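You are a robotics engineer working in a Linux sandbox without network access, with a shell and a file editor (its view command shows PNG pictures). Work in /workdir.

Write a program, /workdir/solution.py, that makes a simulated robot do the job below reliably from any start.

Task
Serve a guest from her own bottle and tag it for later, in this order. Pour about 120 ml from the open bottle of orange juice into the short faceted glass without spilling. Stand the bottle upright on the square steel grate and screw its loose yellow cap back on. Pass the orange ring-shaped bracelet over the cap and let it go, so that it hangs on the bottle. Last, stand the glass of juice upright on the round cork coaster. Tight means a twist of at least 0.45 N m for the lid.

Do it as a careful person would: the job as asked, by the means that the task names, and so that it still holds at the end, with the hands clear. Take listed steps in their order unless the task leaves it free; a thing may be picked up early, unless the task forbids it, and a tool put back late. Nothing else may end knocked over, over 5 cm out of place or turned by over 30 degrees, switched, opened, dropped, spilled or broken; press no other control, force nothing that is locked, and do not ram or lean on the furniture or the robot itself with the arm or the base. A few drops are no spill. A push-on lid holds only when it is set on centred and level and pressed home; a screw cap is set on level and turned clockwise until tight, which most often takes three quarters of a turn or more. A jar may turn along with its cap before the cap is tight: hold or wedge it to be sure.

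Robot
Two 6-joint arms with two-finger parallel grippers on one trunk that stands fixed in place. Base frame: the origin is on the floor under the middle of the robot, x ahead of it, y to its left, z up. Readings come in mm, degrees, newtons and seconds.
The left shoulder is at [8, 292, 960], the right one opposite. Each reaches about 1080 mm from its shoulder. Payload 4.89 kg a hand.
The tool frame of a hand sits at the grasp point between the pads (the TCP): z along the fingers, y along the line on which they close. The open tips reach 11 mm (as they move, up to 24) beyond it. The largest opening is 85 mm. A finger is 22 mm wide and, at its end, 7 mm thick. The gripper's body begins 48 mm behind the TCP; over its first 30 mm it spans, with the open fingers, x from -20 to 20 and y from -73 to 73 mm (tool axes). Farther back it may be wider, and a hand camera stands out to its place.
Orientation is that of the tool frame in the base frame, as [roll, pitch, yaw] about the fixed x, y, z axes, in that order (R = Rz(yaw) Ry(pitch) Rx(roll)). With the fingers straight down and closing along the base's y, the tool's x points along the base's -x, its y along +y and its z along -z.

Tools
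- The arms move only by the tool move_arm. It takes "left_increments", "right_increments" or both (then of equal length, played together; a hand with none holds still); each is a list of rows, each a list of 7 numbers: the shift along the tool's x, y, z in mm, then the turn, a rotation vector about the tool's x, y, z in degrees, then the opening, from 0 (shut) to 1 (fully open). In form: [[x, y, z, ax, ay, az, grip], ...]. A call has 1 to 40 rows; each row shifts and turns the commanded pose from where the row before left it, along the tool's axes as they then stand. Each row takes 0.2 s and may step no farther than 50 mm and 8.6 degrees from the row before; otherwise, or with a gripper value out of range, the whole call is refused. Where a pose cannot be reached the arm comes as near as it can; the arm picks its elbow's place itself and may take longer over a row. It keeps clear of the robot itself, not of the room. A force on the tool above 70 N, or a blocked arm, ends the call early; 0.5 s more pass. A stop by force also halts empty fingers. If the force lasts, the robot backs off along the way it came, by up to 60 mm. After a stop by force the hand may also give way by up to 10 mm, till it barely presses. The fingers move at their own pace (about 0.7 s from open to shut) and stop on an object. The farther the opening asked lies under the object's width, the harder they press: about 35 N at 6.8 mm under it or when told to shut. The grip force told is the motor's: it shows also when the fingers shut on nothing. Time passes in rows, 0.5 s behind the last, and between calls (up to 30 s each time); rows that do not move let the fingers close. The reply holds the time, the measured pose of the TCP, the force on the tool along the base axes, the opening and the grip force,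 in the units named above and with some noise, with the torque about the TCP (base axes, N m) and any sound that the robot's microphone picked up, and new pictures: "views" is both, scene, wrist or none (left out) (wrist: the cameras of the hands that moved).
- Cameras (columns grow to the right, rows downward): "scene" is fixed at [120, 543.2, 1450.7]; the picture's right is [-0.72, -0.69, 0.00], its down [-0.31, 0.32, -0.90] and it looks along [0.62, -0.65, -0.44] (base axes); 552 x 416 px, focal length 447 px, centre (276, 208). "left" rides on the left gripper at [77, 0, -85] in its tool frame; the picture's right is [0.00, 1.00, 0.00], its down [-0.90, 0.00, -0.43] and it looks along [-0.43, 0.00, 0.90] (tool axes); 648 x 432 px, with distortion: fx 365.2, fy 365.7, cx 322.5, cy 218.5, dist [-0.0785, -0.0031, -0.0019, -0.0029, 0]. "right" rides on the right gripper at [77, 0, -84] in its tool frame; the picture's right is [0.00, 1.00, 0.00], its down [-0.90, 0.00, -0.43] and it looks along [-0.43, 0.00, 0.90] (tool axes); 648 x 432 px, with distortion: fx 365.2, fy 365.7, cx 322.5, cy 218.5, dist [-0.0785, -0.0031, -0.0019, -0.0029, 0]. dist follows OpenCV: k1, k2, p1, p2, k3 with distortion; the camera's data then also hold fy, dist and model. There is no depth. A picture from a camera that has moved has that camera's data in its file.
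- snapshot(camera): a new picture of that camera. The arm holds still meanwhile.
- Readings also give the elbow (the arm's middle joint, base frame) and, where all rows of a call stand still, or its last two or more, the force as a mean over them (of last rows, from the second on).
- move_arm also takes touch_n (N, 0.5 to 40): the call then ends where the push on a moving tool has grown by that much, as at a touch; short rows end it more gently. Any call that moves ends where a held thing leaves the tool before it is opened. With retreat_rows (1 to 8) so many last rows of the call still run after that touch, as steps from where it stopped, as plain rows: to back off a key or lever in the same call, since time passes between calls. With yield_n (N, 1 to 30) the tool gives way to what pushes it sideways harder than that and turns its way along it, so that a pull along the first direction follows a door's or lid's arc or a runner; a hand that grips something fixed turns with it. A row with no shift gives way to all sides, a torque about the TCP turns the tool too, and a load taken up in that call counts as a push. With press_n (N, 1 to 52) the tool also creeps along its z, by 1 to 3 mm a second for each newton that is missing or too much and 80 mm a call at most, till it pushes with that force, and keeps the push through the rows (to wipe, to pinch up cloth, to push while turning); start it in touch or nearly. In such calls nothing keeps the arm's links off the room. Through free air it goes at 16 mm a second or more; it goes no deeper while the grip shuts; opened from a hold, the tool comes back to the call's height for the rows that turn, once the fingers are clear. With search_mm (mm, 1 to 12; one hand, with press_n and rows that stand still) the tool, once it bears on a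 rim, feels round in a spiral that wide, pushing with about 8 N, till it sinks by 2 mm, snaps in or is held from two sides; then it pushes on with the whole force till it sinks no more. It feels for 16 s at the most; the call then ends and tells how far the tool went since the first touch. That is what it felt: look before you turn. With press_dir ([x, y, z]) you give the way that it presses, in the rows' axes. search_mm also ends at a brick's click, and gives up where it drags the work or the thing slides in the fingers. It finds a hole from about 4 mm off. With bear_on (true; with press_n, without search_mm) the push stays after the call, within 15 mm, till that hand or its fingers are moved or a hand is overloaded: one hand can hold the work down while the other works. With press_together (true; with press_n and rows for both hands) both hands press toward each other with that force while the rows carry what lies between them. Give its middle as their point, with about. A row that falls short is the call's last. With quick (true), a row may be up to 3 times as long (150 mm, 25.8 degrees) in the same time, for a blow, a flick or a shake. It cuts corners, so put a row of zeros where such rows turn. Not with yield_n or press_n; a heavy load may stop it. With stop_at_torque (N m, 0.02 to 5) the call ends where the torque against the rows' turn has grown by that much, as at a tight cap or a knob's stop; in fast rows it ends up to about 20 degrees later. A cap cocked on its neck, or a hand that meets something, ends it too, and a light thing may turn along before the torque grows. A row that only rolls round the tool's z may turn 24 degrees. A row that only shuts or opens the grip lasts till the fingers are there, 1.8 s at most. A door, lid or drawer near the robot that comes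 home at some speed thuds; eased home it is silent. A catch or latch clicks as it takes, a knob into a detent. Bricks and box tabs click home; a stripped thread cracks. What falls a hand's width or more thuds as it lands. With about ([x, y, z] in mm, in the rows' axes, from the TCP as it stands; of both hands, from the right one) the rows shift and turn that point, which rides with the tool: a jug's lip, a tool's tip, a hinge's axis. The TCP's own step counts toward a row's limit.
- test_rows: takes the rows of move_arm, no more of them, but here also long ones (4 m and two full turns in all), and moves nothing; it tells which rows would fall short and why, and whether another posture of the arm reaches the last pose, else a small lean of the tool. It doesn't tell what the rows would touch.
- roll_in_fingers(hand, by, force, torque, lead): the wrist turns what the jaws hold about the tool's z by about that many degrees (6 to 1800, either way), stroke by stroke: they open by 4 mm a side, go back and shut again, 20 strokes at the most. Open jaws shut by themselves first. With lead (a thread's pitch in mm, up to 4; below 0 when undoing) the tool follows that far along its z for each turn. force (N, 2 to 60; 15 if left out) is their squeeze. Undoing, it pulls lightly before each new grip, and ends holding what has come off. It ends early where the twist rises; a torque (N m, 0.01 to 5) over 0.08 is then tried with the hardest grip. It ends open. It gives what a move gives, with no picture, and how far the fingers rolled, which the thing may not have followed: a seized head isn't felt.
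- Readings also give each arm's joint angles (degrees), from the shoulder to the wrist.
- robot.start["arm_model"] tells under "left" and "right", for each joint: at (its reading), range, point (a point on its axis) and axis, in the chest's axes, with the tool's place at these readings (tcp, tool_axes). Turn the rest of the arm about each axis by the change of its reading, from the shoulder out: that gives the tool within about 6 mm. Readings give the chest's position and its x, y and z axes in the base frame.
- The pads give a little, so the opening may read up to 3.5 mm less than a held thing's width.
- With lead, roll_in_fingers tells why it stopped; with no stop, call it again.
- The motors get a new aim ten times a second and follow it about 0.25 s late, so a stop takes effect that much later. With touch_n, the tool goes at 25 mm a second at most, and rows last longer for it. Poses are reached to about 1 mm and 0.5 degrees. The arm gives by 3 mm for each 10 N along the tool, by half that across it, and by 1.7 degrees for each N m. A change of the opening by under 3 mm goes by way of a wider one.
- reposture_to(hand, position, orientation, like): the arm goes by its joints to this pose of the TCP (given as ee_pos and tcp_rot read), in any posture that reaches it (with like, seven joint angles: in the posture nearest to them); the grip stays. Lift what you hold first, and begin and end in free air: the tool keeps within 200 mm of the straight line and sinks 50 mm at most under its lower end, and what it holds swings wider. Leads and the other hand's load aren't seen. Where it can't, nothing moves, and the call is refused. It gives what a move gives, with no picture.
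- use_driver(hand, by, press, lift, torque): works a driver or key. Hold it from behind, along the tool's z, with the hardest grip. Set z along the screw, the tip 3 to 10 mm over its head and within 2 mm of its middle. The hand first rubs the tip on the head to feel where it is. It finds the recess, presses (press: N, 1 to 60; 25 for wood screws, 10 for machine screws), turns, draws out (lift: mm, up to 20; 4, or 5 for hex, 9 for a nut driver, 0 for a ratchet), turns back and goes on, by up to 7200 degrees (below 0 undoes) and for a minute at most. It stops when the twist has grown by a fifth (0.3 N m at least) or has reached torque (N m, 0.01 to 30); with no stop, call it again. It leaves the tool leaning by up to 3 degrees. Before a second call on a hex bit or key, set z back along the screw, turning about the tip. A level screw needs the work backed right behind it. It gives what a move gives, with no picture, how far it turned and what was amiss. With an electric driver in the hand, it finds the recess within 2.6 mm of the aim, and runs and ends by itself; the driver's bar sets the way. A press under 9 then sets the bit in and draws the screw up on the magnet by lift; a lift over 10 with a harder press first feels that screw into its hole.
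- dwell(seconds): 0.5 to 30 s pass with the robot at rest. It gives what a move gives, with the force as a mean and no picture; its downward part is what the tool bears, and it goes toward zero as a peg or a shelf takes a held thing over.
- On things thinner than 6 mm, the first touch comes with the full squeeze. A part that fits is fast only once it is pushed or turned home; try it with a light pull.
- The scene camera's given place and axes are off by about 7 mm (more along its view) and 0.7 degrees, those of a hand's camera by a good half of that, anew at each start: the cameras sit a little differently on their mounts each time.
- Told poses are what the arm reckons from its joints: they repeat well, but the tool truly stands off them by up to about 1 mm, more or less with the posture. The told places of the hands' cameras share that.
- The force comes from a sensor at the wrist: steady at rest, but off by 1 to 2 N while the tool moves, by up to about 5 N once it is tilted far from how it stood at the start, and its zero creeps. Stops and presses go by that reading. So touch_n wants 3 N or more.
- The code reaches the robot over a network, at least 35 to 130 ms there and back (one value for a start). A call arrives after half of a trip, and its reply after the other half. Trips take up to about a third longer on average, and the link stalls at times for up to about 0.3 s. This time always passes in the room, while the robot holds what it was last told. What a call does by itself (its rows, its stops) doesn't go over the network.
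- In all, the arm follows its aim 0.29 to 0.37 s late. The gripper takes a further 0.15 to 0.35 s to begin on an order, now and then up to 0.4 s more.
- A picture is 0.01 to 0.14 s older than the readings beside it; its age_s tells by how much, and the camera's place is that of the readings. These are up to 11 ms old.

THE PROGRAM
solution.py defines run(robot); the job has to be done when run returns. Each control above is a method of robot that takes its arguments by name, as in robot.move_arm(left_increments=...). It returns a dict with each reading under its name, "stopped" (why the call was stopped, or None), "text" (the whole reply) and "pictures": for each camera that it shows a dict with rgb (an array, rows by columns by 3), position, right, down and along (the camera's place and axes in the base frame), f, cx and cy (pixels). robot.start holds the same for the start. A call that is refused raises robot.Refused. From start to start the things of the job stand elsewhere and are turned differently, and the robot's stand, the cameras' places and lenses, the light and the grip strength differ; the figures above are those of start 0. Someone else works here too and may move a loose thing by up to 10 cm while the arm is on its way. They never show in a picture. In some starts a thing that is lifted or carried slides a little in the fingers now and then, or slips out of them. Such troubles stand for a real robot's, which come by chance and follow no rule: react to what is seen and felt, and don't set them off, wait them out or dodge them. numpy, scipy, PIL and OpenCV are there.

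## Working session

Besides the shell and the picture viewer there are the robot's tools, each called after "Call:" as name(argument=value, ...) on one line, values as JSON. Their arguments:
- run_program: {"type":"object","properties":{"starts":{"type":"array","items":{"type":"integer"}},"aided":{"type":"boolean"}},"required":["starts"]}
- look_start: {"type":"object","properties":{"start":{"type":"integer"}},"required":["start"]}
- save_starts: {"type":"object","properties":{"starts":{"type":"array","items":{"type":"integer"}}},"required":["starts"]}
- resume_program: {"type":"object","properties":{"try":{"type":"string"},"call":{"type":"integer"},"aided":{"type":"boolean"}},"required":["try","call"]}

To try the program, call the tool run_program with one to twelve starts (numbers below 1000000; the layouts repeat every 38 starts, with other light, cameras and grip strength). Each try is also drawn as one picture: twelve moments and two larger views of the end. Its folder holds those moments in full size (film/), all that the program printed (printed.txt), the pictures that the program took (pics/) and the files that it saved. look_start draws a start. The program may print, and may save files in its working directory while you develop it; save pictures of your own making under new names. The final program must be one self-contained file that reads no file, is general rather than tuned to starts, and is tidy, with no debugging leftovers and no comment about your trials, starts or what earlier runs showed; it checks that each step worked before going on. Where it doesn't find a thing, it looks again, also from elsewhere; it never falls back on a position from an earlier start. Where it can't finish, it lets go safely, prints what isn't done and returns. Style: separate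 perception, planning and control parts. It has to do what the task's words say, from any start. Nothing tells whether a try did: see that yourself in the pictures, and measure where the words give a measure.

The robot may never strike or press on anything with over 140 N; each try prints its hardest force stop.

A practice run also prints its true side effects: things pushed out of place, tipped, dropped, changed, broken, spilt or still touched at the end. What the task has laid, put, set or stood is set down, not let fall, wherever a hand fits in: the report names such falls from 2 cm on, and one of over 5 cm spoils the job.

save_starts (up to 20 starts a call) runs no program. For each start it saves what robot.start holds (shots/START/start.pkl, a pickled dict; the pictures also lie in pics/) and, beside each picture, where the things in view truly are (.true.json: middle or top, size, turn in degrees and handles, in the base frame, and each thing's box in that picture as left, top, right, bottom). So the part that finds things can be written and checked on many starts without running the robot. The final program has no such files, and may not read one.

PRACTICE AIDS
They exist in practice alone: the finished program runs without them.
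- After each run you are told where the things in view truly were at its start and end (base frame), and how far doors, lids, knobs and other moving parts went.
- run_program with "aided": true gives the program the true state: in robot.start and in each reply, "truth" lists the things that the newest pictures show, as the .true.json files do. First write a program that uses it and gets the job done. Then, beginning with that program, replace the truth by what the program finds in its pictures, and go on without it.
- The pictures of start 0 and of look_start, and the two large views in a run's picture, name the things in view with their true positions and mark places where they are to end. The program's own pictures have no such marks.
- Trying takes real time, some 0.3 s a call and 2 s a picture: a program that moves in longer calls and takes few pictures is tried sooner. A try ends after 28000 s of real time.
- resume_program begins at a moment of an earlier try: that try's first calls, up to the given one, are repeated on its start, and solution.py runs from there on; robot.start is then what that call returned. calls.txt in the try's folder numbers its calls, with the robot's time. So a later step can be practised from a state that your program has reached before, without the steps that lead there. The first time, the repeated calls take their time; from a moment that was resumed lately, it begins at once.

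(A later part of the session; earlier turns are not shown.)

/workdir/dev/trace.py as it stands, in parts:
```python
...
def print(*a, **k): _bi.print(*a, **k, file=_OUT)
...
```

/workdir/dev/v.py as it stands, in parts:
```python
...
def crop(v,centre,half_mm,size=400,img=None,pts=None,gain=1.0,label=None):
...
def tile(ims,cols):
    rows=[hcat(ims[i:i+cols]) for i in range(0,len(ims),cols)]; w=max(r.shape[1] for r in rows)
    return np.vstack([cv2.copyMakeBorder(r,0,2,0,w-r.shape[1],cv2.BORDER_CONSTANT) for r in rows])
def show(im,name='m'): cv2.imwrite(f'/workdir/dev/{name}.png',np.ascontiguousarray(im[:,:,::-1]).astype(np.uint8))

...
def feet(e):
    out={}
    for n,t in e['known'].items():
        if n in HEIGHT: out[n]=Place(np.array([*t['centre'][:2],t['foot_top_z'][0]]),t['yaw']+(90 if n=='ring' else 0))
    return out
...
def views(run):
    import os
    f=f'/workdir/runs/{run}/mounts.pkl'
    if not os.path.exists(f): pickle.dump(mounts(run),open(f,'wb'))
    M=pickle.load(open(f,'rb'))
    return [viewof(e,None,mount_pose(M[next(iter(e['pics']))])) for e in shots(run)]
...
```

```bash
WITHIN_A_PUSH = 125.0               # how far from its known place a thing is looked for at first


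class Bench:
    """The two arms at the counter and what is known of the things on it: looks, takes and puts."""

    def __init__(self, robot):
        self.arms = Arms(robot)
        self.mounts = {side: np.eye(4) for side in SIDES}
        self.places = {}                # of the things that stand free
        self.lost = set()               # things that fell and have not been seen since
        self.floor = OVER_ALL_THINGS    # the arms stay above it
        self.juice = 0.0                # in the glass

    # ---- getting about ----

    def room(self, side=None):
        """The counter as it is known; for one arm, with the other arm where it stands."""
        room = Room(self.arms.models, self.places, self.floor)
        return room.beside(self.arms.stance(other(side)), self.arms.pose(other(side))) if side else room

    def route(self, side, goal):
        return self.room(side).route(self.arms.stance(side), self.arms.pose(side), goal)

    def travel(self, side, goal):
        """Goes round all that is known to a pose; the other hand, if it is idle, makes room."""
        arms, path = self.arms, self.route(side, goal)
        if path is None and not arms.is_shut(other(side)):
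            self.park(other(side), clear_of=[goal])
            path = self.route(side, goal)
        if path is None:
            raise Trouble(f"the {side} arm has no free way")
        arms.move(side, path, STEADY if arms.load[side] else BRISK)

    def park(self, side, clear_of=()):
        """Takes a hand out of the way, also of the poses that the other one is going to."""
        arms, room = self.arms, self.room(side)
        if len(clear_of):
            room = room.beside(arms.stance(other(side)), np.array(clear_of))
        poses = np.array(rest_poses(side, arms.stance(side).flipped))
        for pose in poses[np.argsort(room.cost(arms.stance(side), poses[:, None]) + 0.3 * np.arange(len(poses)))]:
            if close_to(arms.pose(side), pose):
                return
            if (path := self.route(side, pose)) is not None:
                return arms.move(side, path, BRISK)

    def set_posture(self, side, flipped):
        if self.arms.stance(side).flipped != flipped:
            if not self.arms.is_shut(other(side)):
                self.park(other(side))
            self.travel(side, flipping_pose(side, not flipped))
            self.arms.reposture(side, flipping_pose(side, flipped), flipped)

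    # ---- looking ----

    def view(self, side):
        arms = self.arms
        view = View(arms.picture(side), arms.pose(side), arms.width(side), self.mounts[side])
        return view.hide(self.other_arm_solids(side))

    def other_arm_solids(self, side):
        balls, load = self.room(side).balls, self.arms.load[other(side)]
        corners = unit(grid((1, 1, 1), 1))
        solids = [ball[:3] + ball[3] * corners for ball in balls if ball[3] > 0]
        return solids + ([solid_of(load.name, self.held_pose(other(side)))] if load else [])

    def look_of(self, name):
        return "served glass" if name == "glass" and self.juice > 30 else name

    def overview(self, side, stops):
        views = []
        for flipped, pose in stops:
            self.set_posture(side, flipped)
            self.travel(side, pose)
            views.append(self.view(side))
        self.park(side)
        return views

    def survey(self):
        """Finds out how the cameras sit, and where all things are."""
        views = []
        self.park(SIDES[1])
        for side in SIDES:
            own = self.overview(side, survey_stops(side, 0))
            self.mounts[side] = mount_pose(mount_from_pads(own))
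            views += [view.mounted(self.mounts[side]) for view in own]
        for name in ("bottle", "grate", "coaster", "cap", "ring", "glass"):
            self.search_counter(name, views)

    def search_counter(self, name, views):
        """Finds a thing anywhere on the counter, taking more pictures until the views show it."""
        for round_ in range(1, 5):
            clear = [view.without(solid_of(n, frame(*p)) for n, p in self.places.items() if n != name)
                     for view in views]
            place, score = search(self.look_of(name), clear, *WORK_AREA) if clear else (None, 0.0)
            if score >= 0.7 * LOOKS[self.look_of(name)].least:
                self.note_place(name, place, clear)
                self.floor = TABLE
                return
            self.floor = OVER_ALL_THINGS
            for side in SIDES:
                if round_ < 4 and not self.arms.is_shut(side):
                    views += self.overview(side, survey_stops(side, round_))
        raise Trouble(f"the {name} is nowhere to be seen")

    def note_place(self, name, place, views):
        """Enters where the views show a thing, on whatever lies under it there."""
        foot = ground_under(self.room().without(name), place.foot)
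        if foot[2] != place.foot[2]:
            place = refine(self.look_of(name), views, Place(foot, place.yaw))[0]
        self.places[name] = place._replace(yaw=chip_yaw(views, place.foot)) if name == "ring" else place
        self.lost.discard(name)

    def spot(self, side, name, slack=0.0, reach=WITHIN_A_PUSH):
        """One look at a thing from where the hand is; tells how far it is from where it was thought to be.

        Within the slack, its known place stands.
        """
        view, known = self.view(side), self.places[name]
        in_front = [solid_of(n, frame(*p)) for n, p in self.places.items()
                    if HEIGHT[n] > max(50, HEIGHT[name]) and (n == "bottle" or self.juice > 30)
                    and gap(p.foot, view.eye) < gap(known.foot, view.eye) + reach - WITHIN_A_PUSH + 20]
        place = locate(self.look_of(name), view.hide(in_front), known, reach)
        if place is None:
            return np.inf
        off = gap(place.foot, known.foot)
        if off >= slack:
            self.note_place(name, place._replace(yaw=known.yaw) if name == "bottle" and off < 12 else place, [view])
        return off

    def go_to_see(self, side, target, pitch, distance, clear_of=()):
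        """Brings a hand's camera to where it sees a point well; tells whether it could."""
        arms, room = self.arms, self.room(side)
        if len(clear_of):
            room = room.beside(arms.stance(other(side)), np.array(clear_of))
        for pose in plan_look(room, arms.stance(side), arms.pose(side), target, pitch, distance)[:6]:
            if (path := self.route(side, pose)) is not None:
                arms.move(side, path, BRISK)
                return True
        return False

    def middle_of(self, name):
        return self.places[name].foot + min(HEIGHT[name] / 2, 60) * UP

    def confirm(self, side, name, pitch, slack=0.0, clear_of=()):
        """Has an idle hand look whether a thing still stands about where it did; if not, finds it."""
        off = np.inf
        if self.go_to_see(side, self.middle_of(name), pitch, 330.0, clear_of):
            off = self.spot(side, name, slack)
        if not np.isfinite(off):
            self.find(side, name)
        return off < 15

    def find(self, side, name):
        """Looks for a thing that is not where it was thought to be: from above, then all over the counter."""
        for hand, pitch, distance in ((side, 60, 450), (other(side), 60, 450), (side, 42, 520)):
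            if not self.arms.is_shut(hand) and self.go_to_see(hand, self.middle_of(name), pitch, distance):
                if np.isfinite(self.spot(hand, name, reach=280.0)):
                    return
        self.search_counter(name, [])

    # ---- taking ----

    def held_pose(self, side):
        return self.arms.pose(side) @ np.linalg.inv(self.arms.load[side].tool)

    def held_grip(self, side):
        name, tool = self.arms.load[side]
        return Grip(self.arms.stance(side).flipped, tool, min(FULL_OPENING, WIDTH[name] + 24), 0.0)

    def grips(self, side, name):
        return abs(self.arms.width(side) - WIDTH[name]) < WIDTH_SLACK

    def hand_with(self, name):
        return next((side for side, load in self.arms.load.items() if load and load.name == name), None)

    def take(self, name, plan):
        """Has a hand lift a thing, unless one holds it already; gives that hand."""
        if not self.hand_with(name):
            side, tool = self.seize(name, plan)
            self.arms.load[side] = Load(name, tool)
            del self.places[name]
            self.arms.move(side, [shift(LIFT * UP) @ self.arms.pose(side)], GENTLE)
            self.check_hold(side)
        return self.hand_with(name)

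    def seize(self, name, plan):
        """Closes a hand on a thing in the way that `plan` finds best; gives the hand and its pose on the thing."""
        arms = self.arms
        for _ in range(ATTEMPTS):
            grasp = plan(self.room())
            if not np.isfinite(grasp.cost):
                raise Trouble(f"there is no way to take the {name}")
            side, heading = grasp.side, self.reach(name, grasp)
            if heading is None:
                continue
            tool = np.linalg.inv(frame(self.places[name].foot, heading)) @ arms.pose(side)
            tool[1, 3] = 0.0
            arms.grip(side, 0.0)
            if self.grips(side, name):
                return side, tool
            arms.grip(side, grasp.grip.opening)
            self.back_off(side, name, tool)
            self.find(side, name)
        raise Trouble(f"the {name} could not be taken")

    def reach(self, name, grasp):
        """Brings the open fingers round a thing, looking on the way; gives the heading, or None to plan anew."""
        arms, side, grip, heading = self.arms, grasp.side, grasp.grip, grasp.heading
        far, near, *_, hold = approach(name, grip.tool)

        def pose(step):
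            return frame(self.places[name].foot, heading) @ step

        self.set_posture(side, grip.flipped)
        if not arms.is_shut(other(side)):
            self.park(other(side), clear_of=[pose(far), pose(hold)])
        arms.command[side] = grip.opening
        self.travel(side, pose(far))
        start = arms.pose(side)
        for step, slack in ((near, 20.0), (hold, 10.0)):
            off = self.spot(side, name)
            heading = plan_grasp(self.room(side), side, name, grip, heading).heading if off <= slack else None
            if heading is None:
                break
            if step is near:
                arms.move(side, [pose(near)], GENTLE, 1.0)
            elif not arms.feel(side, pose(hold), 8.0, PROBE):
                return heading
        arms.move(side, [start], GENTLE)
        if not np.isfinite(off) or off > 20 and name == "bottle":
            self.find(side, name)
        return None

    def check_hold(self, side):
        """Makes sure that the hand still holds its thing, and sees how the thing sits in the fingers."""
        name = self.arms.load[side].name
        if not self.grips(side, name):
            raise Trouble(f"the {name} slipped out")
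        return self.view(side)

    # ---- putting ----

    def back_off(self, side, name, tool):
        """Draws the open fingers away from a thing, the way they came."""
        thing = self.arms.pose(side) @ np.linalg.inv(tool)
        self.arms.move(side, thing @ approach(name, tool)[-2::-1], GENTLE)

    def release(self, side):
        """Opens the hand, leaving its thing where it is, and backs off."""
        arms, (name, tool) = self.arms, self.arms.load[side]
        arms.grip(side, self.held_grip(side).opening)
        arms.load[side] = None
        self.back_off(side, name, tool)

    def landing(self, side, foot, extra=0.0):
        """Poses of the hand for setting its thing down: over the foot point, then on its way out."""
        name, grip = self.arms.load[side].name, self.held_grip(side)
        placing = plan_setting_down(self.room(), side, name, grip, foot, extra)
        if not np.isfinite(placing.cost):
            raise Trouble(f"there is no way to set the {name} down")
        return frame(foot, placing.heading) @ np.array([shift(LIFT * UP) @ grip.tool, *approach(name, grip.tool)])

    def set_down(self, side):
        """Lowers the held thing until it stands, lets go and looks whether it stayed."""
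        arms, name = self.arms, self.arms.load[side].name
        thing = self.held_pose(side)
        foot = ground_under(self.room(), thing[:3, 3])
        if not arms.feel(side, shift((foot[2] - thing[2, 3] - 10) * UP) @ arms.pose(side), 4.0):
            raise Trouble(f"the {name} met nothing to stand on")
        self.places[name] = Place(foot, bearing(thing[:3, 0]))
        self.release(side)
        if not np.isfinite(self.spot(side, name, slack=6.0)):
            self.find(side, name)

    def put_at(self, side, foot):
        self.travel(side, self.landing(side, foot)[0])
        self.check_hold(side)
        self.set_down(side)

    def put_on(self, side, base, extra=0.0):
        """Sets the held thing on the grate or coaster, which the other hand keeps an eye on."""
        for _ in range(ATTEMPTS):
            ways = self.landing(side, top_of(self.room(), base), extra)
            if self.confirm(other(side), base, 55.0, 15.0, ways):
                self.travel(side, ways[0])
                self.check_hold(side)
                if not 15 <= self.spot(other(side), base, slack=15.0) < np.inf:
                    return self.set_down(side)
        raise Trouble(f"the {base} does not stay in one place")

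    def put_aside(self, side):
        """Sets the held thing down on the nearest clear spot that the hand gets to."""
        name, now = self.arms.load[side].name, self.arms.pose(side)[:3, 3]
        for spot in sorted(free_spots(self.room(), name), key=lambda spot: gap(spot, now)):
            if plan_setting_down(self.room(), side, name, self.held_grip(side), spot).cost < AWKWARD / 2:
                return self.put_at(side, spot)
        raise Trouble(f"there is no room to set the {name} down")

    def make_way(self, judge, names):
        """Moves one of the things to a better spot if the step that `judge` prices is too awkward as they stand."""
        if not any(self.arms.load.values()) and (cost := judge(self.room())) > AWKWARD:
            for name in names:
                relayed, spot = plan_relay(self.room(), name, judge)
                if relayed + 2 < cost:
                    return self.put_at(self.take(name, lambda room: plan_move(room, name, spot)), spot)

    # ---- after a setback ----

    def free_hands(self):
        """Opens the hands that carry nothing and draws them out of whatever they are close to."""
        arms = self.arms
        for side in SIDES:
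            load = arms.load[side]
            if load and self.grips(side, load.name):
                continue
            if load:
                thing = self.held_pose(side)
                self.places[load.name] = Place(ground_under(self.room(), thing[:3, 3]), bearing(thing[:3, 0]))
                self.lost.add(load.name)
                arms.load[side] = None
            arms.grip(side, FULL_OPENING)
            here, room = arms.pose(side), self.room(side)
            if not np.isfinite(room.cost(arms.stance(side), here[None, None])[0]):
                ways = np.array([here @ shift((0, 0, -back)) for back in (60, 100)] + [shift(70 * UP) @ here])
                arms.move(side, [ways[room.cost(arms.stance(side), ways[:, None]).argmin()]], GENTLE)

    def recover(self):
        """Gets the hands clear, and finds what has left the fingers."""
        self.arms.wait(2.0)
        self.free_hands()
        for name in sorted(self.lost):
            self.find(min(SIDES, key=lambda side: gap(self.arms.pose(side)[:3, 3], self.places[name].foot)), name)
E
cat > src/g_job.py <<'E'

# ======================================================================================
# The job
# ======================================================================================

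PORTION = 120.0
TIGHT = 0.62                        # the twist that the cap is turned to, in N m
SETBACKS = 10


class Job:
    """The steps of the job, in their order, and what has been achieved."""

    def __init__(self, robot):
        self.bench = Bench(robot)
        self.arms = self.bench.arms
        self.achieved = set()

    def open_steps(self):
        steps = (("find the things", self.survey, "surveyed" in self.achieved),
                 ("pour the juice", self.pour, "poured" in self.achieved),
                 ("stand the bottle on the grate", self.stand_bottle, self.stands_on("bottle", "grate")),
                 ("set the cap on", self.set_cap_on, "cap" in self.achieved),
                 ("screw the cap tight", self.tighten_cap, "tight" in self.achieved),
                 ("hang the bracelet on the bottle", self.hang_bracelet, "ring" in self.achieved),
                 ("stand the glass on the coaster", self.serve_glass, self.stands_on("glass", "coaster")))
        return [(words, step) for words, step, done in steps if not done]

    def stands_on(self, name, base):
        places = self.bench.places
        return (name in places and base in places and name not in self.bench.lost
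                and gap(places[name].foot, places[base].foot) < 20)

    def survey(self):
        self.bench.survey()
        self.achieved.add("surveyed")

    # ---- pouring ----

    def pour(self):
        """Takes the bottle and pours the portion while the other hand watches the glass."""
        bench, arms = self.bench, self.arms
        bench.make_way(lambda room: plan_pour(room).cost, ("glass", "bottle"))
        side = bench.take("bottle", lambda room: plan_pour(room).grasp)
        watcher = other(side)
        bench.set_posture(watcher, True)
        for _ in range(ATTEMPTS):
            plan = plan_tipping(bench.room(), side, bench.held_grip(side))
            if not np.isfinite(plan.cost):
                bench.put_aside(side)
                raise Trouble("the bottle cannot be tipped over the glass")
            upright = pouring_frames(bench.places["glass"].foot, plan.heading, plan.sense, [0]) @ arms.load[side].tool
            if bench.confirm(watcher, "glass", 40.0, clear_of=upright):
                bench.travel(side, upright[0])
                bench.check_hold(side)
                bench.travel(watcher, plan.watch)
                if bench.spot(watcher, "glass") < 15:
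                    return self.tip(side, plan)
        raise Trouble("the glass does not stay in one place")

    def tip(self, side, plan):
        """Tips the bottle by what the other hand's camera sees in the glass, and rights it again."""
        bench, arms = self.bench, self.arms
        glass, tilt = bench.places["glass"].foot, 0.0

        def tip_to(goal, pace):
            nonlocal tilt
            tilts = np.linspace(tilt, goal, 2 + int(abs(goal - tilt) / 4))[1:]
            arms.move(side, pouring_frames(glass, plan.heading, plan.sense, tilts) @ arms.load[side].tool, pace)
            tilt = goal

        def measure():
            bench.juice = juice_in_glass(bench.view(other(side)), glass)
            return arms.readings["time"], bench.juice

        try:
            tip_to(60.0, STEADY)
            bench.check_hold(side)
            for _ in range(4):
                history = [measure()]
                while (step := pouring_step(history, tilt, PORTION)) is not None:
                    if tilt + step > STEEPEST_TILT or len(history) > 80:
                        raise Trouble("the juice does not arrive in the glass")
                    tip_to(tilt + step, BRISK)
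                    history.append(measure())
                last = tilt
                tip_to(tilt - 12, BRISK)
                arms.wait(3.0)
                if measure()[1] > PORTION - 9:
                    self.achieved.add("poured")
                    return
                tip_to(last - 1.5, STEADY)
        finally:
            tip_to(0.0, STEADY)

    def stand_bottle(self):
        """Sets the bottle on the grate, turned so that a hand can hold it while the cap is tightened."""
        bench = self.bench
        side = bench.take("bottle", lambda room: plan_move(room, "bottle", top_of(room, "grate")))
        bench.put_on(side, "grate", tightening_costs(bench.room()))

    # ---- capping and tagging ----

    def fetch(self, name):
        """Brings the cap or the bracelet over the bottle's neck; gives the hand and its heading."""
        bench = self.bench
        bench.make_way(lambda room: plan_fetching(room, name).cost, (name,))
        side = bench.take(name, lambda room: plan_fetching(room, name))
        lowering = plan_lowering(bench.room(), side, name, bench.held_grip(side))
        if not np.isfinite(lowering.cost):
            bench.put_aside(side)
            raise Trouble(f"the {name} cannot be brought over the bottle")
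        over = bench.places["bottle"].foot + (HEIGHT["bottle"] + 30) * UP
        bench.travel(side, frame(over, lowering.heading) @ self.arms.load[side].tool)
        return side, lowering.heading

    def centre_on_neck(self, view):
        """Takes the bottle's place from its collar in a view from above."""
        bench = self.bench
        foot = find_collar(view, bench.places["bottle"].foot)
        print("collar", None if foot is None else foot - bench.places["bottle"].foot, foot)
        if foot is None:
            raise Trouble("the neck is not where it was")
        bench.places["bottle"] = bench.places["bottle"]._replace(foot=foot)

    def set_cap_on(self):
        bench, arms = self.bench, self.arms
        side, heading = self.fetch("cap")

        def over_seat(height):
            return frame(seat_of(bench.room(), "cap") + height * UP, heading) @ arms.load[side].tool

        self.centre_on_neck(bench.check_hold(side))
        arms.move(side, [over_seat(16.0)], GENTLE, 0.6)
        self.centre_on_neck(bench.check_hold(side))
        arms.move(side, [over_seat(13.0)], GENTLE, 0.4)
        arms.feel(side, over_seat(-6.0), 3.0)
        print("cap at touch", bench.held_pose(side)[:3, 3] - seat_of(bench.room(), "cap"))
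        bench.view(side)
        bench.release(side)
        self.achieved.add("cap")
        bench.view(side)

    def tighten_cap(self):
        """One hand holds the bottle while the other turns the cap."""
        bench, arms = self.bench, self.arms
        bench.make_way(lambda room: plan_tightening(room).cost, ("glass", "ring"))
        holder = plan_tightening(bench.room()).side
        if holder is None:
            raise Trouble("there is no room to hold the bottle and turn its cap")
        side = other(holder)
        bench.set_posture(side, False)
        _, hold = bench.seize("bottle", lambda room: plan_holding(room, holder))
        bottle = arms.pose(holder) @ np.linalg.inv(hold)
        bench.places["bottle"] = Place(ground_under(bench.room(), bottle[:3, 3]), bearing(bottle[:3, 0]))
        screw = plan_turning(bench.room(side), side)
        if not np.isfinite(screw.cost):
            raise Trouble("there is no room to turn the cap")

        def over_seat(height):
            return frame(seat_of(bench.room(), "cap") + height * UP, screw.first) @ screw.grip.tool

        arms.command[side] = screw.grip.opening
        bench.travel(side, over_seat(40.0))
        self.centre_on_neck(bench.view(side))
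        if arms.feel(side, over_seat(0.0), 8.0, PROBE):
            raise Trouble("the fingers met the cap")
        self.turn_cap(screw)
        self.achieved.add("tight")
        arms.grip(side, screw.grip.opening)
        bench.back_off(side, "cap", screw.grip.tool)
        bench.view(side)
        arms.grip(holder, FULL_OPENING)
        bench.back_off(holder, "bottle", hold)
        bench.view(holder)

    def turn_cap(self, screw):
        """Turns the cap clockwise, stroke by stroke, until it takes the full twist."""
        arms, side, tool, turned = self.arms, screw.side, screw.grip.tool, 0.0
        seat = seat_of(self.bench.room(), "cap")

        def cap():
            return arms.pose(side) @ np.linalg.inv(tool)

        while turned < 900:
            idle = arms.twist(side, seat)
            arms.grip(side, 0.0)
            if not self.bench.grips(side, "cap"):
                raise Trouble("the cap is not between the fingers")
            while 8 < (left := (bearing(cap()[:3, 0]) - screw.last) % 360) < 345:
                twist = arms.twist(side, seat) - idle
                print("turned", round(turned), "twist", round(twist, 2), "at", cap()[:3, 3] - seat, arms.force(side))
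                if twist > TIGHT:
                    return
                step, sweep = (1.5, 9.0) if twist > 0.15 else (6.0, 200.0)
                start = bearing(cap()[:3, 0])
                arms.screw(side, cap()[:3, 3], min(sweep, left), step, 8.0, max(0.1, 0.3 - twist))
                turned += max(3.0, (start - bearing(cap()[:3, 0]) + 20) % 360 - 20)
            arms.grip(side, WIDTH["cap"] + 12)
            foot = np.append(seat[:2], cap()[2, 3])
            arms.move(side, frame(foot, np.linspace(screw.last, screw.first, 12)) @ tool, BRISK, 0.6)
        raise Trouble("the cap does not get tight")

    def hang_bracelet(self):
        bench, arms = self.bench, self.arms
        side, heading = self.fetch("ring")
        bench.check_hold(side)
        seat = seat_of(bench.room(), "ring")
        if not arms.feel(side, frame(seat + 15 * UP, heading) @ arms.load[side].tool, 3.0, PROBE):
            arms.feel(side, frame(seat, heading) @ arms.load[side].tool, 3.0)
        print("ring over seat", bench.held_pose(side)[:3, 3] - seat)
        bench.release(side)
        self.achieved.add("ring")
        bench.view(side)

    def serve_glass(self):
        def plan(room):
            return plan_move(room, "glass", top_of(room, "coaster"))

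        self.bench.make_way(lambda room: plan(room).cost, ("glass",))
        self.bench.put_on(self.bench.take("glass", plan), "coaster")

    # ---- all in all ----

    def work(self):
        """Takes the first open step again and again, recovering from setbacks."""
        setbacks, shaken = 0, False
        for _ in range(40):
            if not self.open_steps() or setbacks > SETBACKS:
                return
            try:
                if shaken:
                    self.bench.recover()
                shaken = False
                self.open_steps()[0][1]()
            except Trouble as trouble:
                print(f"Setback: {trouble}.")
                setbacks, shaken = setbacks + 1, True

    def leave(self):
        """Sets down what is still held and takes the hands away."""
        for side in SIDES:
            for action in (self.bench.free_hands, lambda: self.arms.load[side] and self.bench.put_aside(side),
                           lambda: self.bench.park(side)):
                try:
                    action()
                except Trouble as trouble:
                    print(f"While letting go: {trouble}.")


def run(robot):
    job = Job(robot)
    job.work()
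    job.leave()
    for words, _ in job.open_steps():
        print(f"Not done: {words}.")
E
cat > dev/trace.py <<'E'

def _wrap(cls, meth, after):
    f = getattr(cls, meth)
    def g(self, *a, **k):
        r = f(self, *a, **k); after(self, r, *a, **k); return r
    setattr(cls, meth, g)
def _n(): return sum(e['call'] != 'note' for e in LOG) - 1
def _t(b): return '%4.0f #%d' % (b.arms.readings['time'], _n())
def _err(b, name):
    if name not in TRUTH or name not in b.places: return ''
    p, t = b.places[name], TRUTH[name]
    return 'err %s' % (p.foot[:2] - t['centre'][:2]) + (' yaw %.0f' % wrap(p.yaw - t['yaw'], 90) if name == 'bottle' else '') + (' TILT %s' % t['tilt'] if t.get('tilt', 0) > 2 else '')
def _spot(b, r, side, name, *a, **k):
    note(what='spot', name=name, place=tuple(b.places[name]), off=r, juice=b.juice, n=_n())
    print(_t(b), 'spot', side[0], name, 'off %.1f' % r, _err(b, name), 'MOVED?' if r > 12 else '')
_wrap(Bench, 'spot', _spot)
_wrap(Bench, 'search_counter', lambda b, r, name, views: print(_t(b), 'found', name, b.places[name].foot, _err(b, name)))
_wrap(Bench, 'seize', lambda b, r, name, plan: print(_t(b), 'seized', name, r[0], 'dip %.0f' % math.degrees(math.asin(min(1, -r[1][2, 2]))), 'width', b.arms.width(r[0]), 'force', b.arms.readings[r[0] + '_grasp_force']))
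def _hold(b, r, side):
    name = b.arms.load[side].name; note(what='hold', side=side, load=tuple(b.arms.load[side]), n=_n())
    t = LOG[-2]['truth'].get(name) if 'truth' in LOG[-2] else None
    if t:
        P = b.held_pose(side); d = np.array(t['centre']) - (P[:3, 3] + P[:3, 2] * t['size'][2] / 2); tilt = math.degrees(math.acos(np.clip(P[2, 2], -1, 1)))
        print(_t(b), 'hold', name, 'true-believed', d, 'tilt %s/%.0f' % (t['tilt'], tilt), 'SLID?' if np.linalg.norm(d) > 4 or abs(t['tilt'] - tilt) > 2.5 else '')
_wrap(Bench, 'check_hold', _hold)
_wrap(Bench, 'survey', lambda b, r: note(what='mounts', mounts=b.mounts))
_ps = pouring_step
def pouring_step(history, tilt, portion):
    r = _ps(history, tilt, portion); print(' %.1f:%.0f' % (tilt, history[-1][1]), end='' if r is not None else '\n'); return r
def _step(f):
    def g(j):
        b = j.bench
        note(what='state', step=f.__name__, n=_n(), places={k: tuple(v) for k, v in b.places.items()}, mounts=dict(b.mounts), juice=b.juice,
             load={k: v and tuple(v) for k, v in b.arms.load.items()}, command=dict(b.arms.command), achieved=set(j.achieved))
        print(_t(b), '=====', f.__name__, 'juice %.0f' % b.juice); return f(j)
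    return g
for _m in ('pour', 'stand_bottle', 'set_cap_on', 'tighten_cap', 'hang_bracelet', 'serve_glass', 'leave'): setattr(Job, _m, _step(getattr(Job, _m)))
import io as _io, builtins as _bi
_OUT = _io.StringIO()
def print(*a, **k): _bi.print(*a, **k, file=_OUT)
_run2 = run
def run(robot):
    try: _run2(robot)
    finally:
        s = _OUT.getvalue(); open('trace.txt', 'w').write(s)
        _bi.print('\n'.join([l[:160] for l in s.splitlines() if any(w in l for w in ('Setback', 'Not done', 'While', 'MOVED', 'SLID', 'TILT', 'Error', 'File', 'calls', 'leave'))][-14:]))
E
python dev/build.py spy trace; python - <<'E'
import subprocess
print(subprocess.run('python -m pyflakes /workdir/solution.py 2>&1 | head',shell=True,capture_output=True,text=True).stdout)
E
sed -i 's/best=least(plan_capping(/best=least(plan_tightening(/; s/S(plan_tagging(R.without(.cap.)))/S(plan_fetching(R,"cap"))+" "+S(plan_fetching(R.without("cap"),"ring"))/' dev/t6.py; python dev/t6.py | cut -d'|' -f4- | head -40
```

```text
2038 lines
python3.13: No module named pyflakes

 cap[ 744 -116] l d0 h-30 c0.5 ring r d75 h25 c1.0 r d90 h30 c0.4 glass l d16 h-50 c0.1 0.8s

 cap[ 700 -280] l d0 h-30 c0.5 ring r d90 h50 c0.9 r d90 h30 c0.1 glass r d16 h50 c0.7 0.4s
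 cap[686 -52] r d0 h30 c0.5 ring l d75 h-50 c2.1 r d75 h40 c0.6 glass l d16 h-15 c0.0 0.5s

 cap[ 802 -180] r d0 h30 c0.5 ring r d90 h20 c0.6 r d48 h15 c2.1 glass r d16 h25 c0.2 0.4s
 cap[600 -22] r d0 h30 c0.5 ring l d75 h-40 c1.0 r d60 h35 c1.1 glass l d16 h-10 c0.1 0.4s

 cap[700  48] l d0 h-30 c0.5 ring r d90 h35 c0.5 r d90 h40 c0.0 glass l d16 h-45 c0.2 0.6s
 cap[718 -54] r d0 h30 c0.5 ring r d75 h75 c1.6 r d75 h25 c0.5 glass l d16 h-55 c0.4 0.4s
 cap[ 501 -100] r d0 h30 c1.9 ring l d75 h-50 c1.1 r d75 h25 c0.6 glass l d16 h-10 c0.0 0.5s
 cap[600  16] r d0 h60 c0.5 ring r d90 h20 c0.3 l d90 h-60 c0.0 glass l d16 h-10 c0.2 0.5s
 cap[784 -60] r d0 h60 c0.5 ring r d60 h25 c2.0 r d75 h10 c0.8 glass l d16 h-5 c0.0 0.4s
 cap[600  19] r d0 h60 c0.5 ring l d75 h-35 c1.0 l d75 h-55 c0.5 glass l d16 h-5 c1.3 0.4s
 cap[ 628 -110] l d0 h-30 c0.5 ring r d75 h30 c1.1 r d75 h10 c0.5 glass l d16 h-45 c0.4 0.5s
 cap[600 -52] r d0 h60 c0.5 ring l d90 h-40 c0.9 r d75 h-5 c0.9 glass l d16 h-25 c0.1 0.6s
 cap[ 578 -100] l d0 h-30 c1.9 ring r d75 h30 c1.1 r d75 h-5 c0.5 glass l d16 h-50 c0.2 0.5s

 cap[ 704 -104] r d0 h30 c2.1 ring l d75 h-40 c1.9 l d48 h-55 c2.0 glass r d16 h20 c1.3 0.3s
 cap[812 132] r d0 h60 c0.5 ring l d75 h-130 c1.4 r d38 h30 c3.7 glass l d16 h-15 c0.2 0.3s
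 cap[750 -94] l d0 h-30 c0.5 ring r d90 h25 c0.8 r d48 h-10 c2.1 glass l d28 h-35 c6.5 0.5s
 cap[ 566 -100] r d0 h30 c0.5 ring l d75 h-45 c1.0 r d75 h0 c0.5 glass l d28 h25 c6.6 0.6s
 cap[ 700 -225] l d0 h-60 c0.5 ring r d75 h165 c1.5 r d90 h0 c0.0 glass r d12 h15 c3.1 0.4s
 cap[ 694 -114] r d0 h30 c0.5 ring l d75 h60 c1.5 r d75 h5 c0.6 glass r d16 h25 c0.1 1.6s
 cap[600 -89] l d0 h-30 c0.5 ring r d90 h30 c0.0 r d90 h10 c0.0 glass l d16 h-25 c0.0 0.5s
 cap[ 564 -100] l d0 h-30 c0.5 ring r d90 h105 c0.8 r d90 h-30 c0.1 glass l d16 h-20 c0.1 0.5s
 cap[ 716 -322] l d0 h-60 c0.5 ring r d90 h10 c0.0 r d90 h55 c0.2 glass l d16 h-25 c0.0 0.4s
 cap[ 607 -100] l d0 h-30 c0.5 ring r d75 h30 c1.0 r d75 h5 c0.5 glass l d16 h-25 c0.1 0.5s
 cap[594   2] r d0 h60 c0.5 ring l d90 h-40 c0.4 l d90 h-30 c0.1 glass l d16 h-30 c0.4 0.5s
 cap[ 776 -140] r d0 h30 c3.3 ring l d60 h-40 c2.0 r d38 h-30 c4.8 glass l d12 h-10 c2.9 0.2s

 cap[724 -62] l d0 h-30 c0.5 ring r d90 h30 c0.0 r d90 h45 c0.1 glass l d16 h-15 c0.1 0.5s
 cap[ 710 -178] l d0 h-30 c0.5 ring r d75 h120 c2.4 r d75 h-45 c0.7 glass l d16 h0 c0.1 0.3s
 cap[ 804 -132] r d0 h30 c0.5 ring r d90 h20 c0.0 r d90 h-10 c0.0 glass l d12 h-15 c2.4 0.4s
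 cap[ 648 -132] r d0 h30 c0.5 ring r d75 h70 c1.2 r d75 h50 c0.6 glass l d16 h-55 c0.5 0.4s
 cap[651 -50] r d0 h60 c0.5 ring r d75 h30 c1.6 r d75 h5 c0.5 glass l d16 h-40 c0.1 0.5s
 cap[600 -58] r d0 h60 c0.5 ring l d90 h-40 c0.0 r d48 h0 c2.0 glass r d16 h30 c0.0 0.4s
 cap[ 643 -150] r d0 h30 c0.5 ring l d75 h-45 c1.0 r d75 h10 c0.5 glass l d12 h-30 c3.2 0.4s
```

Call:
run_program(starts=[2,8,3,1], aided=true)

```text
start 2: the program ran to its end; ended at 647 s after 351 calls; force stops 0; side effects: none; picture: runs/011_start2/film.png
truly, at the start (base frame, mm): orange juice bottle middle [967.0, -343.0, 1016.0], turned -101.0 degrees; faceted glass middle [946.0, -96.0, 945.0], turned -14.0 degrees; drip tray grate middle [718.0, -157.0, 907.0], turned 162.0 degrees; guest bracelet middle [773.0, -438.0, 907.0], turned 159.0 degrees; coaster middle [632.0, 175.0, 903.0], turned -60.0 degrees; lid middle [700.0, -280.0, 907.0], turned -90.0 degrees
truly, at the end (base frame, mm): orange juice bottle middle [716.0, -156.0, 1030.0], turned -56.0 degrees; faceted glass middle [946.0, -96.0, 945.0], turned -14.0 degrees; drip tray grate middle [719.0, -158.0, 907.0], turned 162.0 degrees; guest bracelet middle [773.0, -438.0, 907.0], turned 159.0 degrees; coaster middle [632.0, 175.0, 903.0], turned -60.0 degrees; lid middle [716.0, -156.0, 1143.0], turned -27.0 degrees
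 347 #217 spot l bottle off 29.8 err [-0.3 -2. ] yaw -2 MOVED?
Setback: the neck is not where it was.
Setback: the neck is not where it was.
Setback: the neck is not where it was.
Setback: the neck is not where it was.
Setback: the neck is not where it was.
Setback: the neck is not where it was.
Setback: the neck is not where it was.
Setback: the neck is not where it was.
 631 #344 ===== leave juice 117
Not done: screw the cap tight.
Not done: hang the bracelet on the bottle.
Not done: stand the glass on the coaster.
calls 352 pics 102 wall 1708 cpu 32 sim 647.1

start 8: the program ran to its end; ended at 539 s after 326 calls; force stops 0; side effects: none; picture: runs/011_start8/film.png
truly, at the start (base frame, mm): orange juice bottle middle [890.0, -80.0, 1016.0], turned -163.0 degrees; faceted glass middle [954.0, 113.0, 945.0], turned -124.0 degrees; drip tray grate middle [543.0, 91.0, 907.0], turned -11.0 degrees; guest bracelet middle [599.0, -66.0, 907.0], turned 169.0 degrees; coaster middle [779.0, 155.0, 903.0], turned 116.0 degrees
truly, at the end (base frame, mm): orange juice bottle middle [516.0, 97.0, 1030.0], turned -123.0 degrees; faceted glass middle [954.0, 113.0, 945.0], turned -124.0 degrees; drip tray grate middle [543.0, 91.0, 907.0], turned -11.0 degrees; guest bracelet middle [599.0, -66.0, 907.0], turned 169.0 degrees; coaster middle [779.0, 155.0, 903.0], turned 116.0 degrees; lid middle [516.0, 97.0, 1146.0], turned -69.0 degrees
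Setback: the neck is not where it was.
Setback: the neck is not where it was.
Setback: the neck is not where it was.
 480 #290 spot l grate off inf err [4.7 1.3] MOVED?
 482 #292 spot l grate off 333.7 err [-274.9 -180.8] MOVED?
 485 #294 spot l grate off inf err [-274.9 -180.8] MOVED?
 487 #296 spot l grate off 305.5 err [-31.5   3.9] MOVED?
 489 #298 spot l grate off inf err [-31.5   3.9] MOVED?
Setback: the neck is not where it was.
 524 #319 ===== leave juice 133
Not done: screw the cap tight.
Not done: hang the bracelet on the bottle.
Not done: stand the glass on the coaster.
calls 327 pics 108 wall 1537 cpu 36 sim 538.7

start 3: the program ran to its end; ended at 563 s after 311 calls; force stops 0; side effects: juice/cap is still touched; picture: runs/011_start3/film.png
truly, at the start (base frame, mm): orange juice bottle middle [931.0, 3.0, 1016.0], turned 41.0 degrees; faceted glass middle [949.0, 161.0, 945.0], turned -78.0 degrees; drip tray grate middle [679.0, 93.0, 907.0], turned -146.0 degrees; guest bracelet middle [806.0, -237.0, 907.0], turned 166.0 degrees; coaster middle [617.0, 334.0, 903.0], turned 119.0 degrees
truly, at the end (base frame, mm): orange juice bottle middle [680.0, 92.0, 1030.0], turned 37.0 degrees; faceted glass middle [949.0, 161.0, 945.0], turned -78.0 degrees; drip tray grate middle [679.0, 93.0, 907.0], turned -146.0 degrees; guest bracelet middle [806.0, -237.0, 907.0], turned 166.0 degrees; coaster middle [617.0, 334.0, 903.0], turned 119.0 degrees; lid middle [472.0, -446.0, 1326.0], turned -63.0 degrees
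Setback: the cap is not between the fingers.
Setback: the cap is not between the fingers.
Setback: the cap is not between the fingers.
Setback: the cap is not between the fingers.
Setback: the cap is not between the fingers.
Setback: the cap is not between the fingers.
Setback: the cap is not between the fingers.
Setback: the cap is not between the fingers.
Setback: the cap is not between the fingers.
 547 #304 ===== leave juice 112
Not done: screw the cap tight.
Not done: hang the bracelet on the bottle.
Not done: stand the glass on the coaster.
calls 312 pics 91 wall 1638 cpu 30 sim 562.9

start 1: the program ran to its end; ended at 75 s after 36 calls; force stops 0; side effects: used glass is still touched; picture: runs/011_start1/film.png
truly, at the start (base frame, mm): orange juice bottle middle [1062.0, -203.0, 1016.0], turned 101.0 degrees; faceted glass middle [1079.0, 174.0, 945.0], turned 65.0 degrees; drip tray grate middle [903.0, -29.0, 907.0], turned -121.0 degrees; guest bracelet middle [712.0, -306.0, 907.0], turned 109.0 degrees; coaster middle [884.0, 335.0, 903.0], turned 168.0 degrees
truly, at the end (base frame, mm): orange juice bottle middle [1062.0, -203.0, 1016.0], turned 101.0 degrees; faceted glass middle [1080.0, 174.0, 974.0], turned 65.0 degrees; drip tray grate middle [903.0, -29.0, 907.0], turned -121.0 degrees; guest bracelet middle [712.0, -306.0, 907.0], turned 109.0 degrees; coaster middle [884.0, 335.0, 903.0], turned 168.0 degrees; lane six cup carrier middle [1241.0, 573.0, 875.0], slid to 0.0 (shut 0.0, open 607.0)
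truly, parts that move: lane six cup carrier slides from 0 (shut) to 607 (open) mm: 0 at the start, 0 to 0 on the way, 0 at the end
  File "solution.py", line 1932, in work
  File "solution.py", line 2027, in g
  File "solution.py", line 1741, in pour
  File "solution.py", line 1544, in take
  File "solution.py", line 1997, in g
  File "solution.py", line 1555, in seize
  File "solution.py", line 1741, in <lambda>
  File "solution.py", line 1083, in plan_pour
  File "solution.py", line 957, in least
  File "solution.py", line 1083, in <genexpr>
  File "solution.py", line 1079, in with_grip
  File "solution.py", line 1017, in plan_tipping
KeyError: 'glass'
calls 37 pics 14 wall 164 cpu 14 sim 74.9
```

```bash
cd /workdir; for s in 2 8 3; do echo "== $s"; grep -v '^ 60' runs/011_start$s/trace.txt | sed -n '7,52p' | cut -c1-130; done; echo; cat runs/011_start1/trace.txt | head -14
```

```text
== 2
  35 #23 ===== pour juice 0
  47 #25 spot r bottle off 1.6 err [-0.6 -0. ] yaw -1 
  51 #28 spot r bottle off 0.6 err [-1.2 -0.3] yaw -1 
  57 #30 seized bottle right dip -0 width 73.2 force 42.5
  59 #32 hold bottle true-believed [ 1.9 -0.4  0.6] tilt 0/0 
  63 #34 spot l glass off 1.8 err [-1.  -1.4] 
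  66 #36 hold bottle true-believed [ 1.1  0.4 -0.2] tilt 0/0 
  68 #38 spot l glass off 4.1 err [ 1.9 -4.4] 
  72 #40 hold bottle true-believed [ 1.   0.6 -0.2] tilt 60/60 
 112 #103 ===== stand_bottle juice 117
 116 #105 spot l grate off 4.4 err [-4.1 -0.2] 
 120 #107 hold bottle true-believed [1.1 0.7 0.1] tilt 0/0 
 120 #108 spot l grate off 10.3 err [-4.1 -0.2] 
 131 #112 spot r bottle off 1.2 err [-1.3 -0.8] yaw -1 
 131 #112 ===== set_cap_on juice 117
 144 #117 spot r cap off 2.4 err [-1.7 -0.9] 
 147 #119 spot r cap off 0.5 err [-1.9 -0.5] 
 151 #121 seized cap right dip 90 width 40.5 force 42.8
 153 #123 hold cap true-believed [ 0.9  1.3 -0.9] tilt 0/0 
 159 #125 hold cap true-believed [ 1.7  0.2 -1.1] tilt 0/0 
collar [0.2 1.  0. ] [ 713.9 -156.8  914. ]
 162 #128 hold cap true-believed [ 1.2  0.6 -0.1] tilt 0/0 
collar [0. 0. 0.] [ 713.9 -156.8  914. ]
cap at touch [-0.9  0.5  0. ]
 171 #135 ===== tighten_cap juice 117
 177 #138 spot l bottle off 0.8 err [-0.1 -0.6] yaw -1 
 181 #141 spot l bottle off 0.7 err [ 0.4 -1.1] yaw -1 
 188 #143 seized bottle left dip -0 width 73.2 force 42.6
collar None None
Setback: the neck is not where it was.
 202 #149 ===== tighten_cap juice 117
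 208 #152 spot l bottle off 0.3 err [ 0.2 -0.9] yaw -1 
 211 #154 spot l bottle off 3.1 err [-2.9 -0.8] yaw -1 
 217 #156 seized bottle left dip 0 width 73.2 force 42.5
collar None None
Setback: the neck is not where it was.
 231 #162 ===== tighten_cap juice 117
 238 #165 spot l bottle off 2.2 err [ 0.3 -0.9] yaw 0 
 241 #167 spot l bottle off 2.6 err [-1.8 -2.5] yaw 0 
 247 #169 seized bottle left dip -0 width 73.2 force 42.3
collar [-0.5  1.5  0. ] [ 709.9 -159.3  914. ]
turned 0 twist -0.0 at [-0.3 -0.5  0.5] [-0.3 -0.5  0.8]
turned 200 twist 0.03 at [ 1.4 -0.2 -1.6] [ 4.1 -2.4  7.9]
turned 254 twist -0.49 at [ 1.7 -1.4 -2.5] [0.6 0.4 1.4]
turned 268 twist -0.35 at [ 0.6 -1.5 -2.6] [-0.3 -0.5  1.4]
turned 272 twist -0.57 at [-0.2 -1.6 -2.8] [-0.5  0.8  1.5]
== 8
  38 #24 ===== pour juice 0
  51 #26 spot r bottle off 2.1 err [0.7 2.1] yaw -1 
  55 #29 spot r bottle off 0.7 err [0.5 1.4] yaw -1 
  61 #31 seized bottle right dip 0 width 73.1 force 43.2
  63 #33 hold bottle true-believed [-0.6  0.1 -0.6] tilt 0/0 
  67 #35 spot l glass off 3.6 err [-2.8  0.1] 
  70 #37 hold bottle true-believed [0.1 0.  0.7] tilt 0/0 
  71 #39 spot l glass off 0.7 err [-3.4  0.3] 
  75 #41 hold bottle true-believed [-0.4  0.3 -0.6] tilt 60/60 
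 117 #108 ===== stand_bottle juice 133
 122 #110 spot l grate off 7.2 err [4.7 1.3] 
 128 #112 hold bottle true-believed [-0.1  0.1 -0.2] tilt 0/0 
 128 #113 spot l grate off 2.8 err [4.7 1.3] 
 139 #117 spot r bottle off 2.2 err [0.3 0.1] yaw -3 
 139 #117 ===== set_cap_on juice 133
 154 #123 spot r cap off 2.2 err [-0.5 -0. ] 
 157 #125 spot r cap off 0.3 err [-0.8 -0.2] 
 161 #127 seized cap right dip 90 width 40.3 force 42.5
 163 #129 hold cap true-believed [0.9 0.5 0.4] tilt 0/0 
 169 #131 hold cap true-believed [0.5 1.1 0.6] tilt 1/1 
collar [0.1 0.9 0. ] [548.4  92.9 914. ]
 172 #134 hold cap true-believed [1.  1.  0.7] tilt 0/0 
collar [ 0.  -0.2  0. ] [548.4  92.8 914. ]
cap at touch [ 0.2 -0.3  7.7]
 182 #141 ===== tighten_cap juice 133
 201 #149 spot r bottle off 1.2 err [-0.1  1.9] yaw -3 
 204 #151 spot r bottle off 0.8 err [0.7 1.7] yaw -3 
 210 #153 seized bottle right dip -0 width 72.7 force 42.2
collar None None
Setback: the neck is not where it was.
 223 #159 ===== tighten_cap juice 133
 228 #162 spot r bottle off 1.5 err [-0.4  2.7] yaw -4 
 232 #165 spot r bottle off 0.3 err [-0.7  2.5] yaw -4 
 238 #167 seized bottle right dip -0 width 73.1 force 42.9
collar None None
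Setback: the neck is not where it was.
 250 #173 ===== tighten_cap juice 133
 255 #176 spot r bottle off 1.9 err [0.6 2.6] yaw -5 
 258 #178 spot r bottle off 0.3 err [0.4 2.4] yaw -5 
 264 #180 seized bottle right dip 0 width 73.1 force 43.0
collar None None
Setback: the neck is not where it was.
 276 #186 ===== tighten_cap juice 133
 281 #189 spot r bottle off 1.9 err [-0.5  2.6] yaw -5 
 284 #191 spot r bottle off 0.5 err [-0.3  2.1] yaw -5 
 290 #193 seized bottle right dip 0 width 73.4 force 43.1
== 3
  36 #24 ===== pour juice 0
  50 #26 spot r bottle off 0.9 err [1.7 0.8] yaw 3 
  54 #29 spot r bottle off 0.4 err [1.9 0.5] yaw 3 
  60 #31 seized bottle right dip 0 width 73.2 force 32.4
  62 #33 hold bottle true-believed [-1.  -1.3  0.8] tilt 0/0 
  65 #35 spot l glass off 3.3 err [ 4.3 -0.3] 
  69 #37 hold bottle true-believed [-0.8 -0.3 -0.1] tilt 0/0 
  70 #39 spot l glass off 3.8 err [ 0.5 -0.9] 
  74 #41 hold bottle true-believed [-0.9 -0.5  0.5] tilt 59/60 
 111 #100 ===== stand_bottle juice 112
 113 #102 spot l grate off 5.7 err [-0.7  0.4] 
 117 #104 hold bottle true-believed [-0.1 -0.6  0. ] tilt 1/0 
 117 #105 spot l grate off 2.8 err [-0.7  0.4] 
 128 #109 spot r bottle off 1.6 err [0.5 0.3] yaw 4 
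 128 #109 ===== set_cap_on juice 112
 142 #114 spot r cap off 2.1 err [ 0.8 -1. ] 
 145 #117 spot r cap off 0.7 err [ 0.2 -1.5] 
 150 #119 seized cap right dip 60 width 40.5 force 31.3
 152 #121 hold cap true-believed [1.2 1.6 0. ] tilt 0/0 
 158 #123 hold cap true-believed [1.9 1.1 0.1] tilt 0/0 
collar [-0.1 -0.3  0. ] [677.4  93.  914. ]
 161 #126 hold cap true-believed [1.5 0.2 0.5] tilt 1/0 
collar [ 0.  -0.2  0. ] [677.4  92.9 914. ]
cap at touch [-0.3 -0.5  8. ]
 170 #133 ===== tighten_cap juice 112
 192 #141 spot r bottle off 1.6 err [1.8 0.6] yaw 4 
 194 #143 spot r bottle off 0.2 err [1.8 0.9] yaw 4 
 200 #145 seized bottle right dip 0 width 73.6 force 31.8
collar None None
Setback: the neck is not where it was.
 213 #151 ===== tighten_cap juice 112
 218 #154 spot r bottle off 1.3 err [2.3 0.1] yaw 5 
 221 #156 spot r bottle off 0.9 err [1.7 0.8] yaw 5 
 227 #158 seized bottle right dip -0 width 73.2 force 31.8
collar [-0.3 -0.5  0. ] [679.2  93.5 914. ]
turned 0 twist 0.01 at [-1.7 -1.6  3.4] [-3.6 -1.9  5.8]
turned 200 twist 0.01 at [ 1.8  0.1 11.5] [ 5.2 -0.1  8.6]
Setback: the cap is not between the fingers.
 273 #173 ===== tighten_cap juice 112
 278 #176 spot r bottle off 0.4 err [1.5 0.7] yaw 3 
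 281 #178 spot r bottle off 0.2 err [1.3 0.7] yaw 3 
 288 #180 seized bottle right dip 0 width 72.8 force 32.0
collar [ 0.  -0.5  0. ] [678.8  93.7 914. ]
Setback: the cap is not between the fingers.
 304 #188 ===== tighten_cap juice 112
 310 #191 spot r bottle off 0.7 err [1.4 0.4] yaw 3 

  37 #24 found bottle [1063.3 -204.9  900. ] err [ 1.3 -1.9] yaw -12
  37 #24 found grate [901.1 -26.4 900. ] err [-1.9  2.6]
  37 #24 found coaster [886.3 335.2 900. ] err [2.3 0.2]
  37 #24 found cap [732.6 -50.4 900. ] err [-1.4 -0.4]
  37 #24 found ring [ 711.6 -306.4  900. ] err [-0.4 -0.4]
  37 #24 found glass [1077.8  173.1  900. ] err [-1.2 -0.9]
  37 #24 ===== pour juice 0
  58 #28 spot l glass off 2.7 err [ 1.3 -1.7] 
  61 #30 spot l glass off 1.6 err [-0.3 -1.2] 
  68 #32 seized glass left dip 28 width 71.6 force 27.8
  70 #34 hold glass true-believed [ 0.7  0.3 -0.9] tilt 0/0 
Setback: the left arm has no free way.
  75 #36 ===== pour juice 0
Traceback (most recent call last):
```

```bash
cd /workdir; grep -n turned runs/011_start2/trace.txt | cut -c1-100 | head -60 | tail -56 | awk 'NR<14 || NR%6==0'; grep '^ 60' runs/011_start8/trace.txt;  python - <<'E'
exec(open('/workdir/dev/v.py').read())
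ims=[]
for run,ns in (('011_start2',(128,131,135,145)),('011_start8',(134,137,141,155)),('011_start3',(126,129,133,147))):
    V=views(run); print([v.e['n'] for v in V if ns[0]<=v.e['n']<=ns[-1]+2])
    for v in V:
        if v.e['n']>=ns[0] and v.e['n']<=ns[-1]+2 and 'spot:bottle' not in v.e['tags']:
            t=v.e['truth'].get('cap'); b=feet(v.e)['bottle'].foot
            print(v.e['n'],t and (t['centre'],t['tilt'],t['foot_top_z']),b)
            ims.append(crop(v,b+(0,0,225),45,400,gain=1.4,label='%s #%d'%(run,v.e['n'])))
show(tile(ims,4))
E
```

```text
49:turned 0 twist -0.0 at [-0.3 -0.5  0.5] [-0.3 -0.5  0.8]
50:turned 200 twist 0.03 at [ 1.4 -0.2 -1.6] [ 4.1 -2.4  7.9]
51:turned 254 twist -0.49 at [ 1.7 -1.4 -2.5] [0.6 0.4 1.4]
52:turned 268 twist -0.35 at [ 0.6 -1.5 -2.6] [-0.3 -0.5  1.4]
53:turned 272 twist -0.57 at [-0.2 -1.6 -2.8] [-0.5  0.8  1.5]
54:turned 277 twist -0.39 at [-1.4 -1.5 -2.8] [-0.4  0.2  1.2]
55:turned 281 twist -0.7 at [-2.  -1.5 -2.9] [-0.6 -1.1  1.2]
56:turned 288 twist -0.79 at [-2.7 -0.5 -3. ] [-0.1  0.6  0.6]
57:turned 297 twist -0.0 at [-0.3  0.5 -2.8] [0.  1.6 2.1]
58:turned 300 twist -0.44 at [-1.2  0.6 -2.7] [0.4 1.  0.2]
59:turned 305 twist -0.78 at [-1.5  0.4 -3. ] [0.  0.1 0.7]
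60:turned 318 twist -0.28 at [-1.7  0.4 -3.4] [-0.1 -0.3  0.9]
61:turned 321 twist -0.33 at [-2.4 -0.  -3.5] [-0.7  0.   0.8]
66:turned 354 twist -0.49 at [-5.1 -1.7 -4.1] [-0.4 -1.4  0.5]
72:turned 398 twist -0.63 at [-12.3  -2.8  -4.3] [-2.1 -2.1  1.9]
 60.0:0 63.0:0 66.0:0 69.0:0 70.0:0 71.0:0 72.0:0 73.0:6 73.5:12 74.0:18 74.5:26 74.5:32 74.5:36 75.0:39 75.5:43 76.0:50 76.5:62 76.5:64 76.5:72 76.5:76 77.0:80 77.5:86 77.5:89 77.5:95 77.5:103 77.5:105 77.5:106 77.5:109 78.0:110 78.5:110 79.0:116 79.5:125
[128, 132, 135, 138, 141, 145]
128 ([715.0, -156.0, 1162.0], 0, [1154.0, 1169.0]) [ 715. -157.  914.]
132 ([714.0, -156.0, 1146.0], 0, [1138.0, 1154.0]) [ 714. -156.  914.]
135 ([714.0, -157.0, 1146.0], 0, [1138.0, 1153.0]) [ 714. -157.  914.]
145 ([714.0, -157.0, 1146.0], 0, [1138.0, 1153.0]) [ 714. -157.  914.]
[134, 138, 141, 149, 151, 155]
134 ([549.0, 94.0, 1163.0], 0, [1155.0, 1170.0]) [548.  92. 914.]
138 ([549.0, 93.0, 1154.0], 0, [1147.0, 1162.0]) [548.  92. 914.]
141 ([548.0, 92.0, 1146.0], 0, [1138.0, 1153.0]) [548.  92. 914.]
155 ([548.0, 93.0, 1146.0], 0, [1138.0, 1153.0]) [548.  93. 914.]
[126, 130, 133, 141, 143, 147]
126 ([679.0, 94.0, 1162.0], 1, [1154.0, 1170.0]) [677.  93. 914.]
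130 ([679.0, 93.0, 1155.0], 0, [1147.0, 1162.0]) [677.  93. 914.]
133 ([680.0, 94.0, 1148.0], 22, [1130.0, 1166.0]) [677.  93. 914.]
147 ([681.0, 94.0, 1148.0], 21, [1130.0, 1165.0]) [678.  93. 914.]
```

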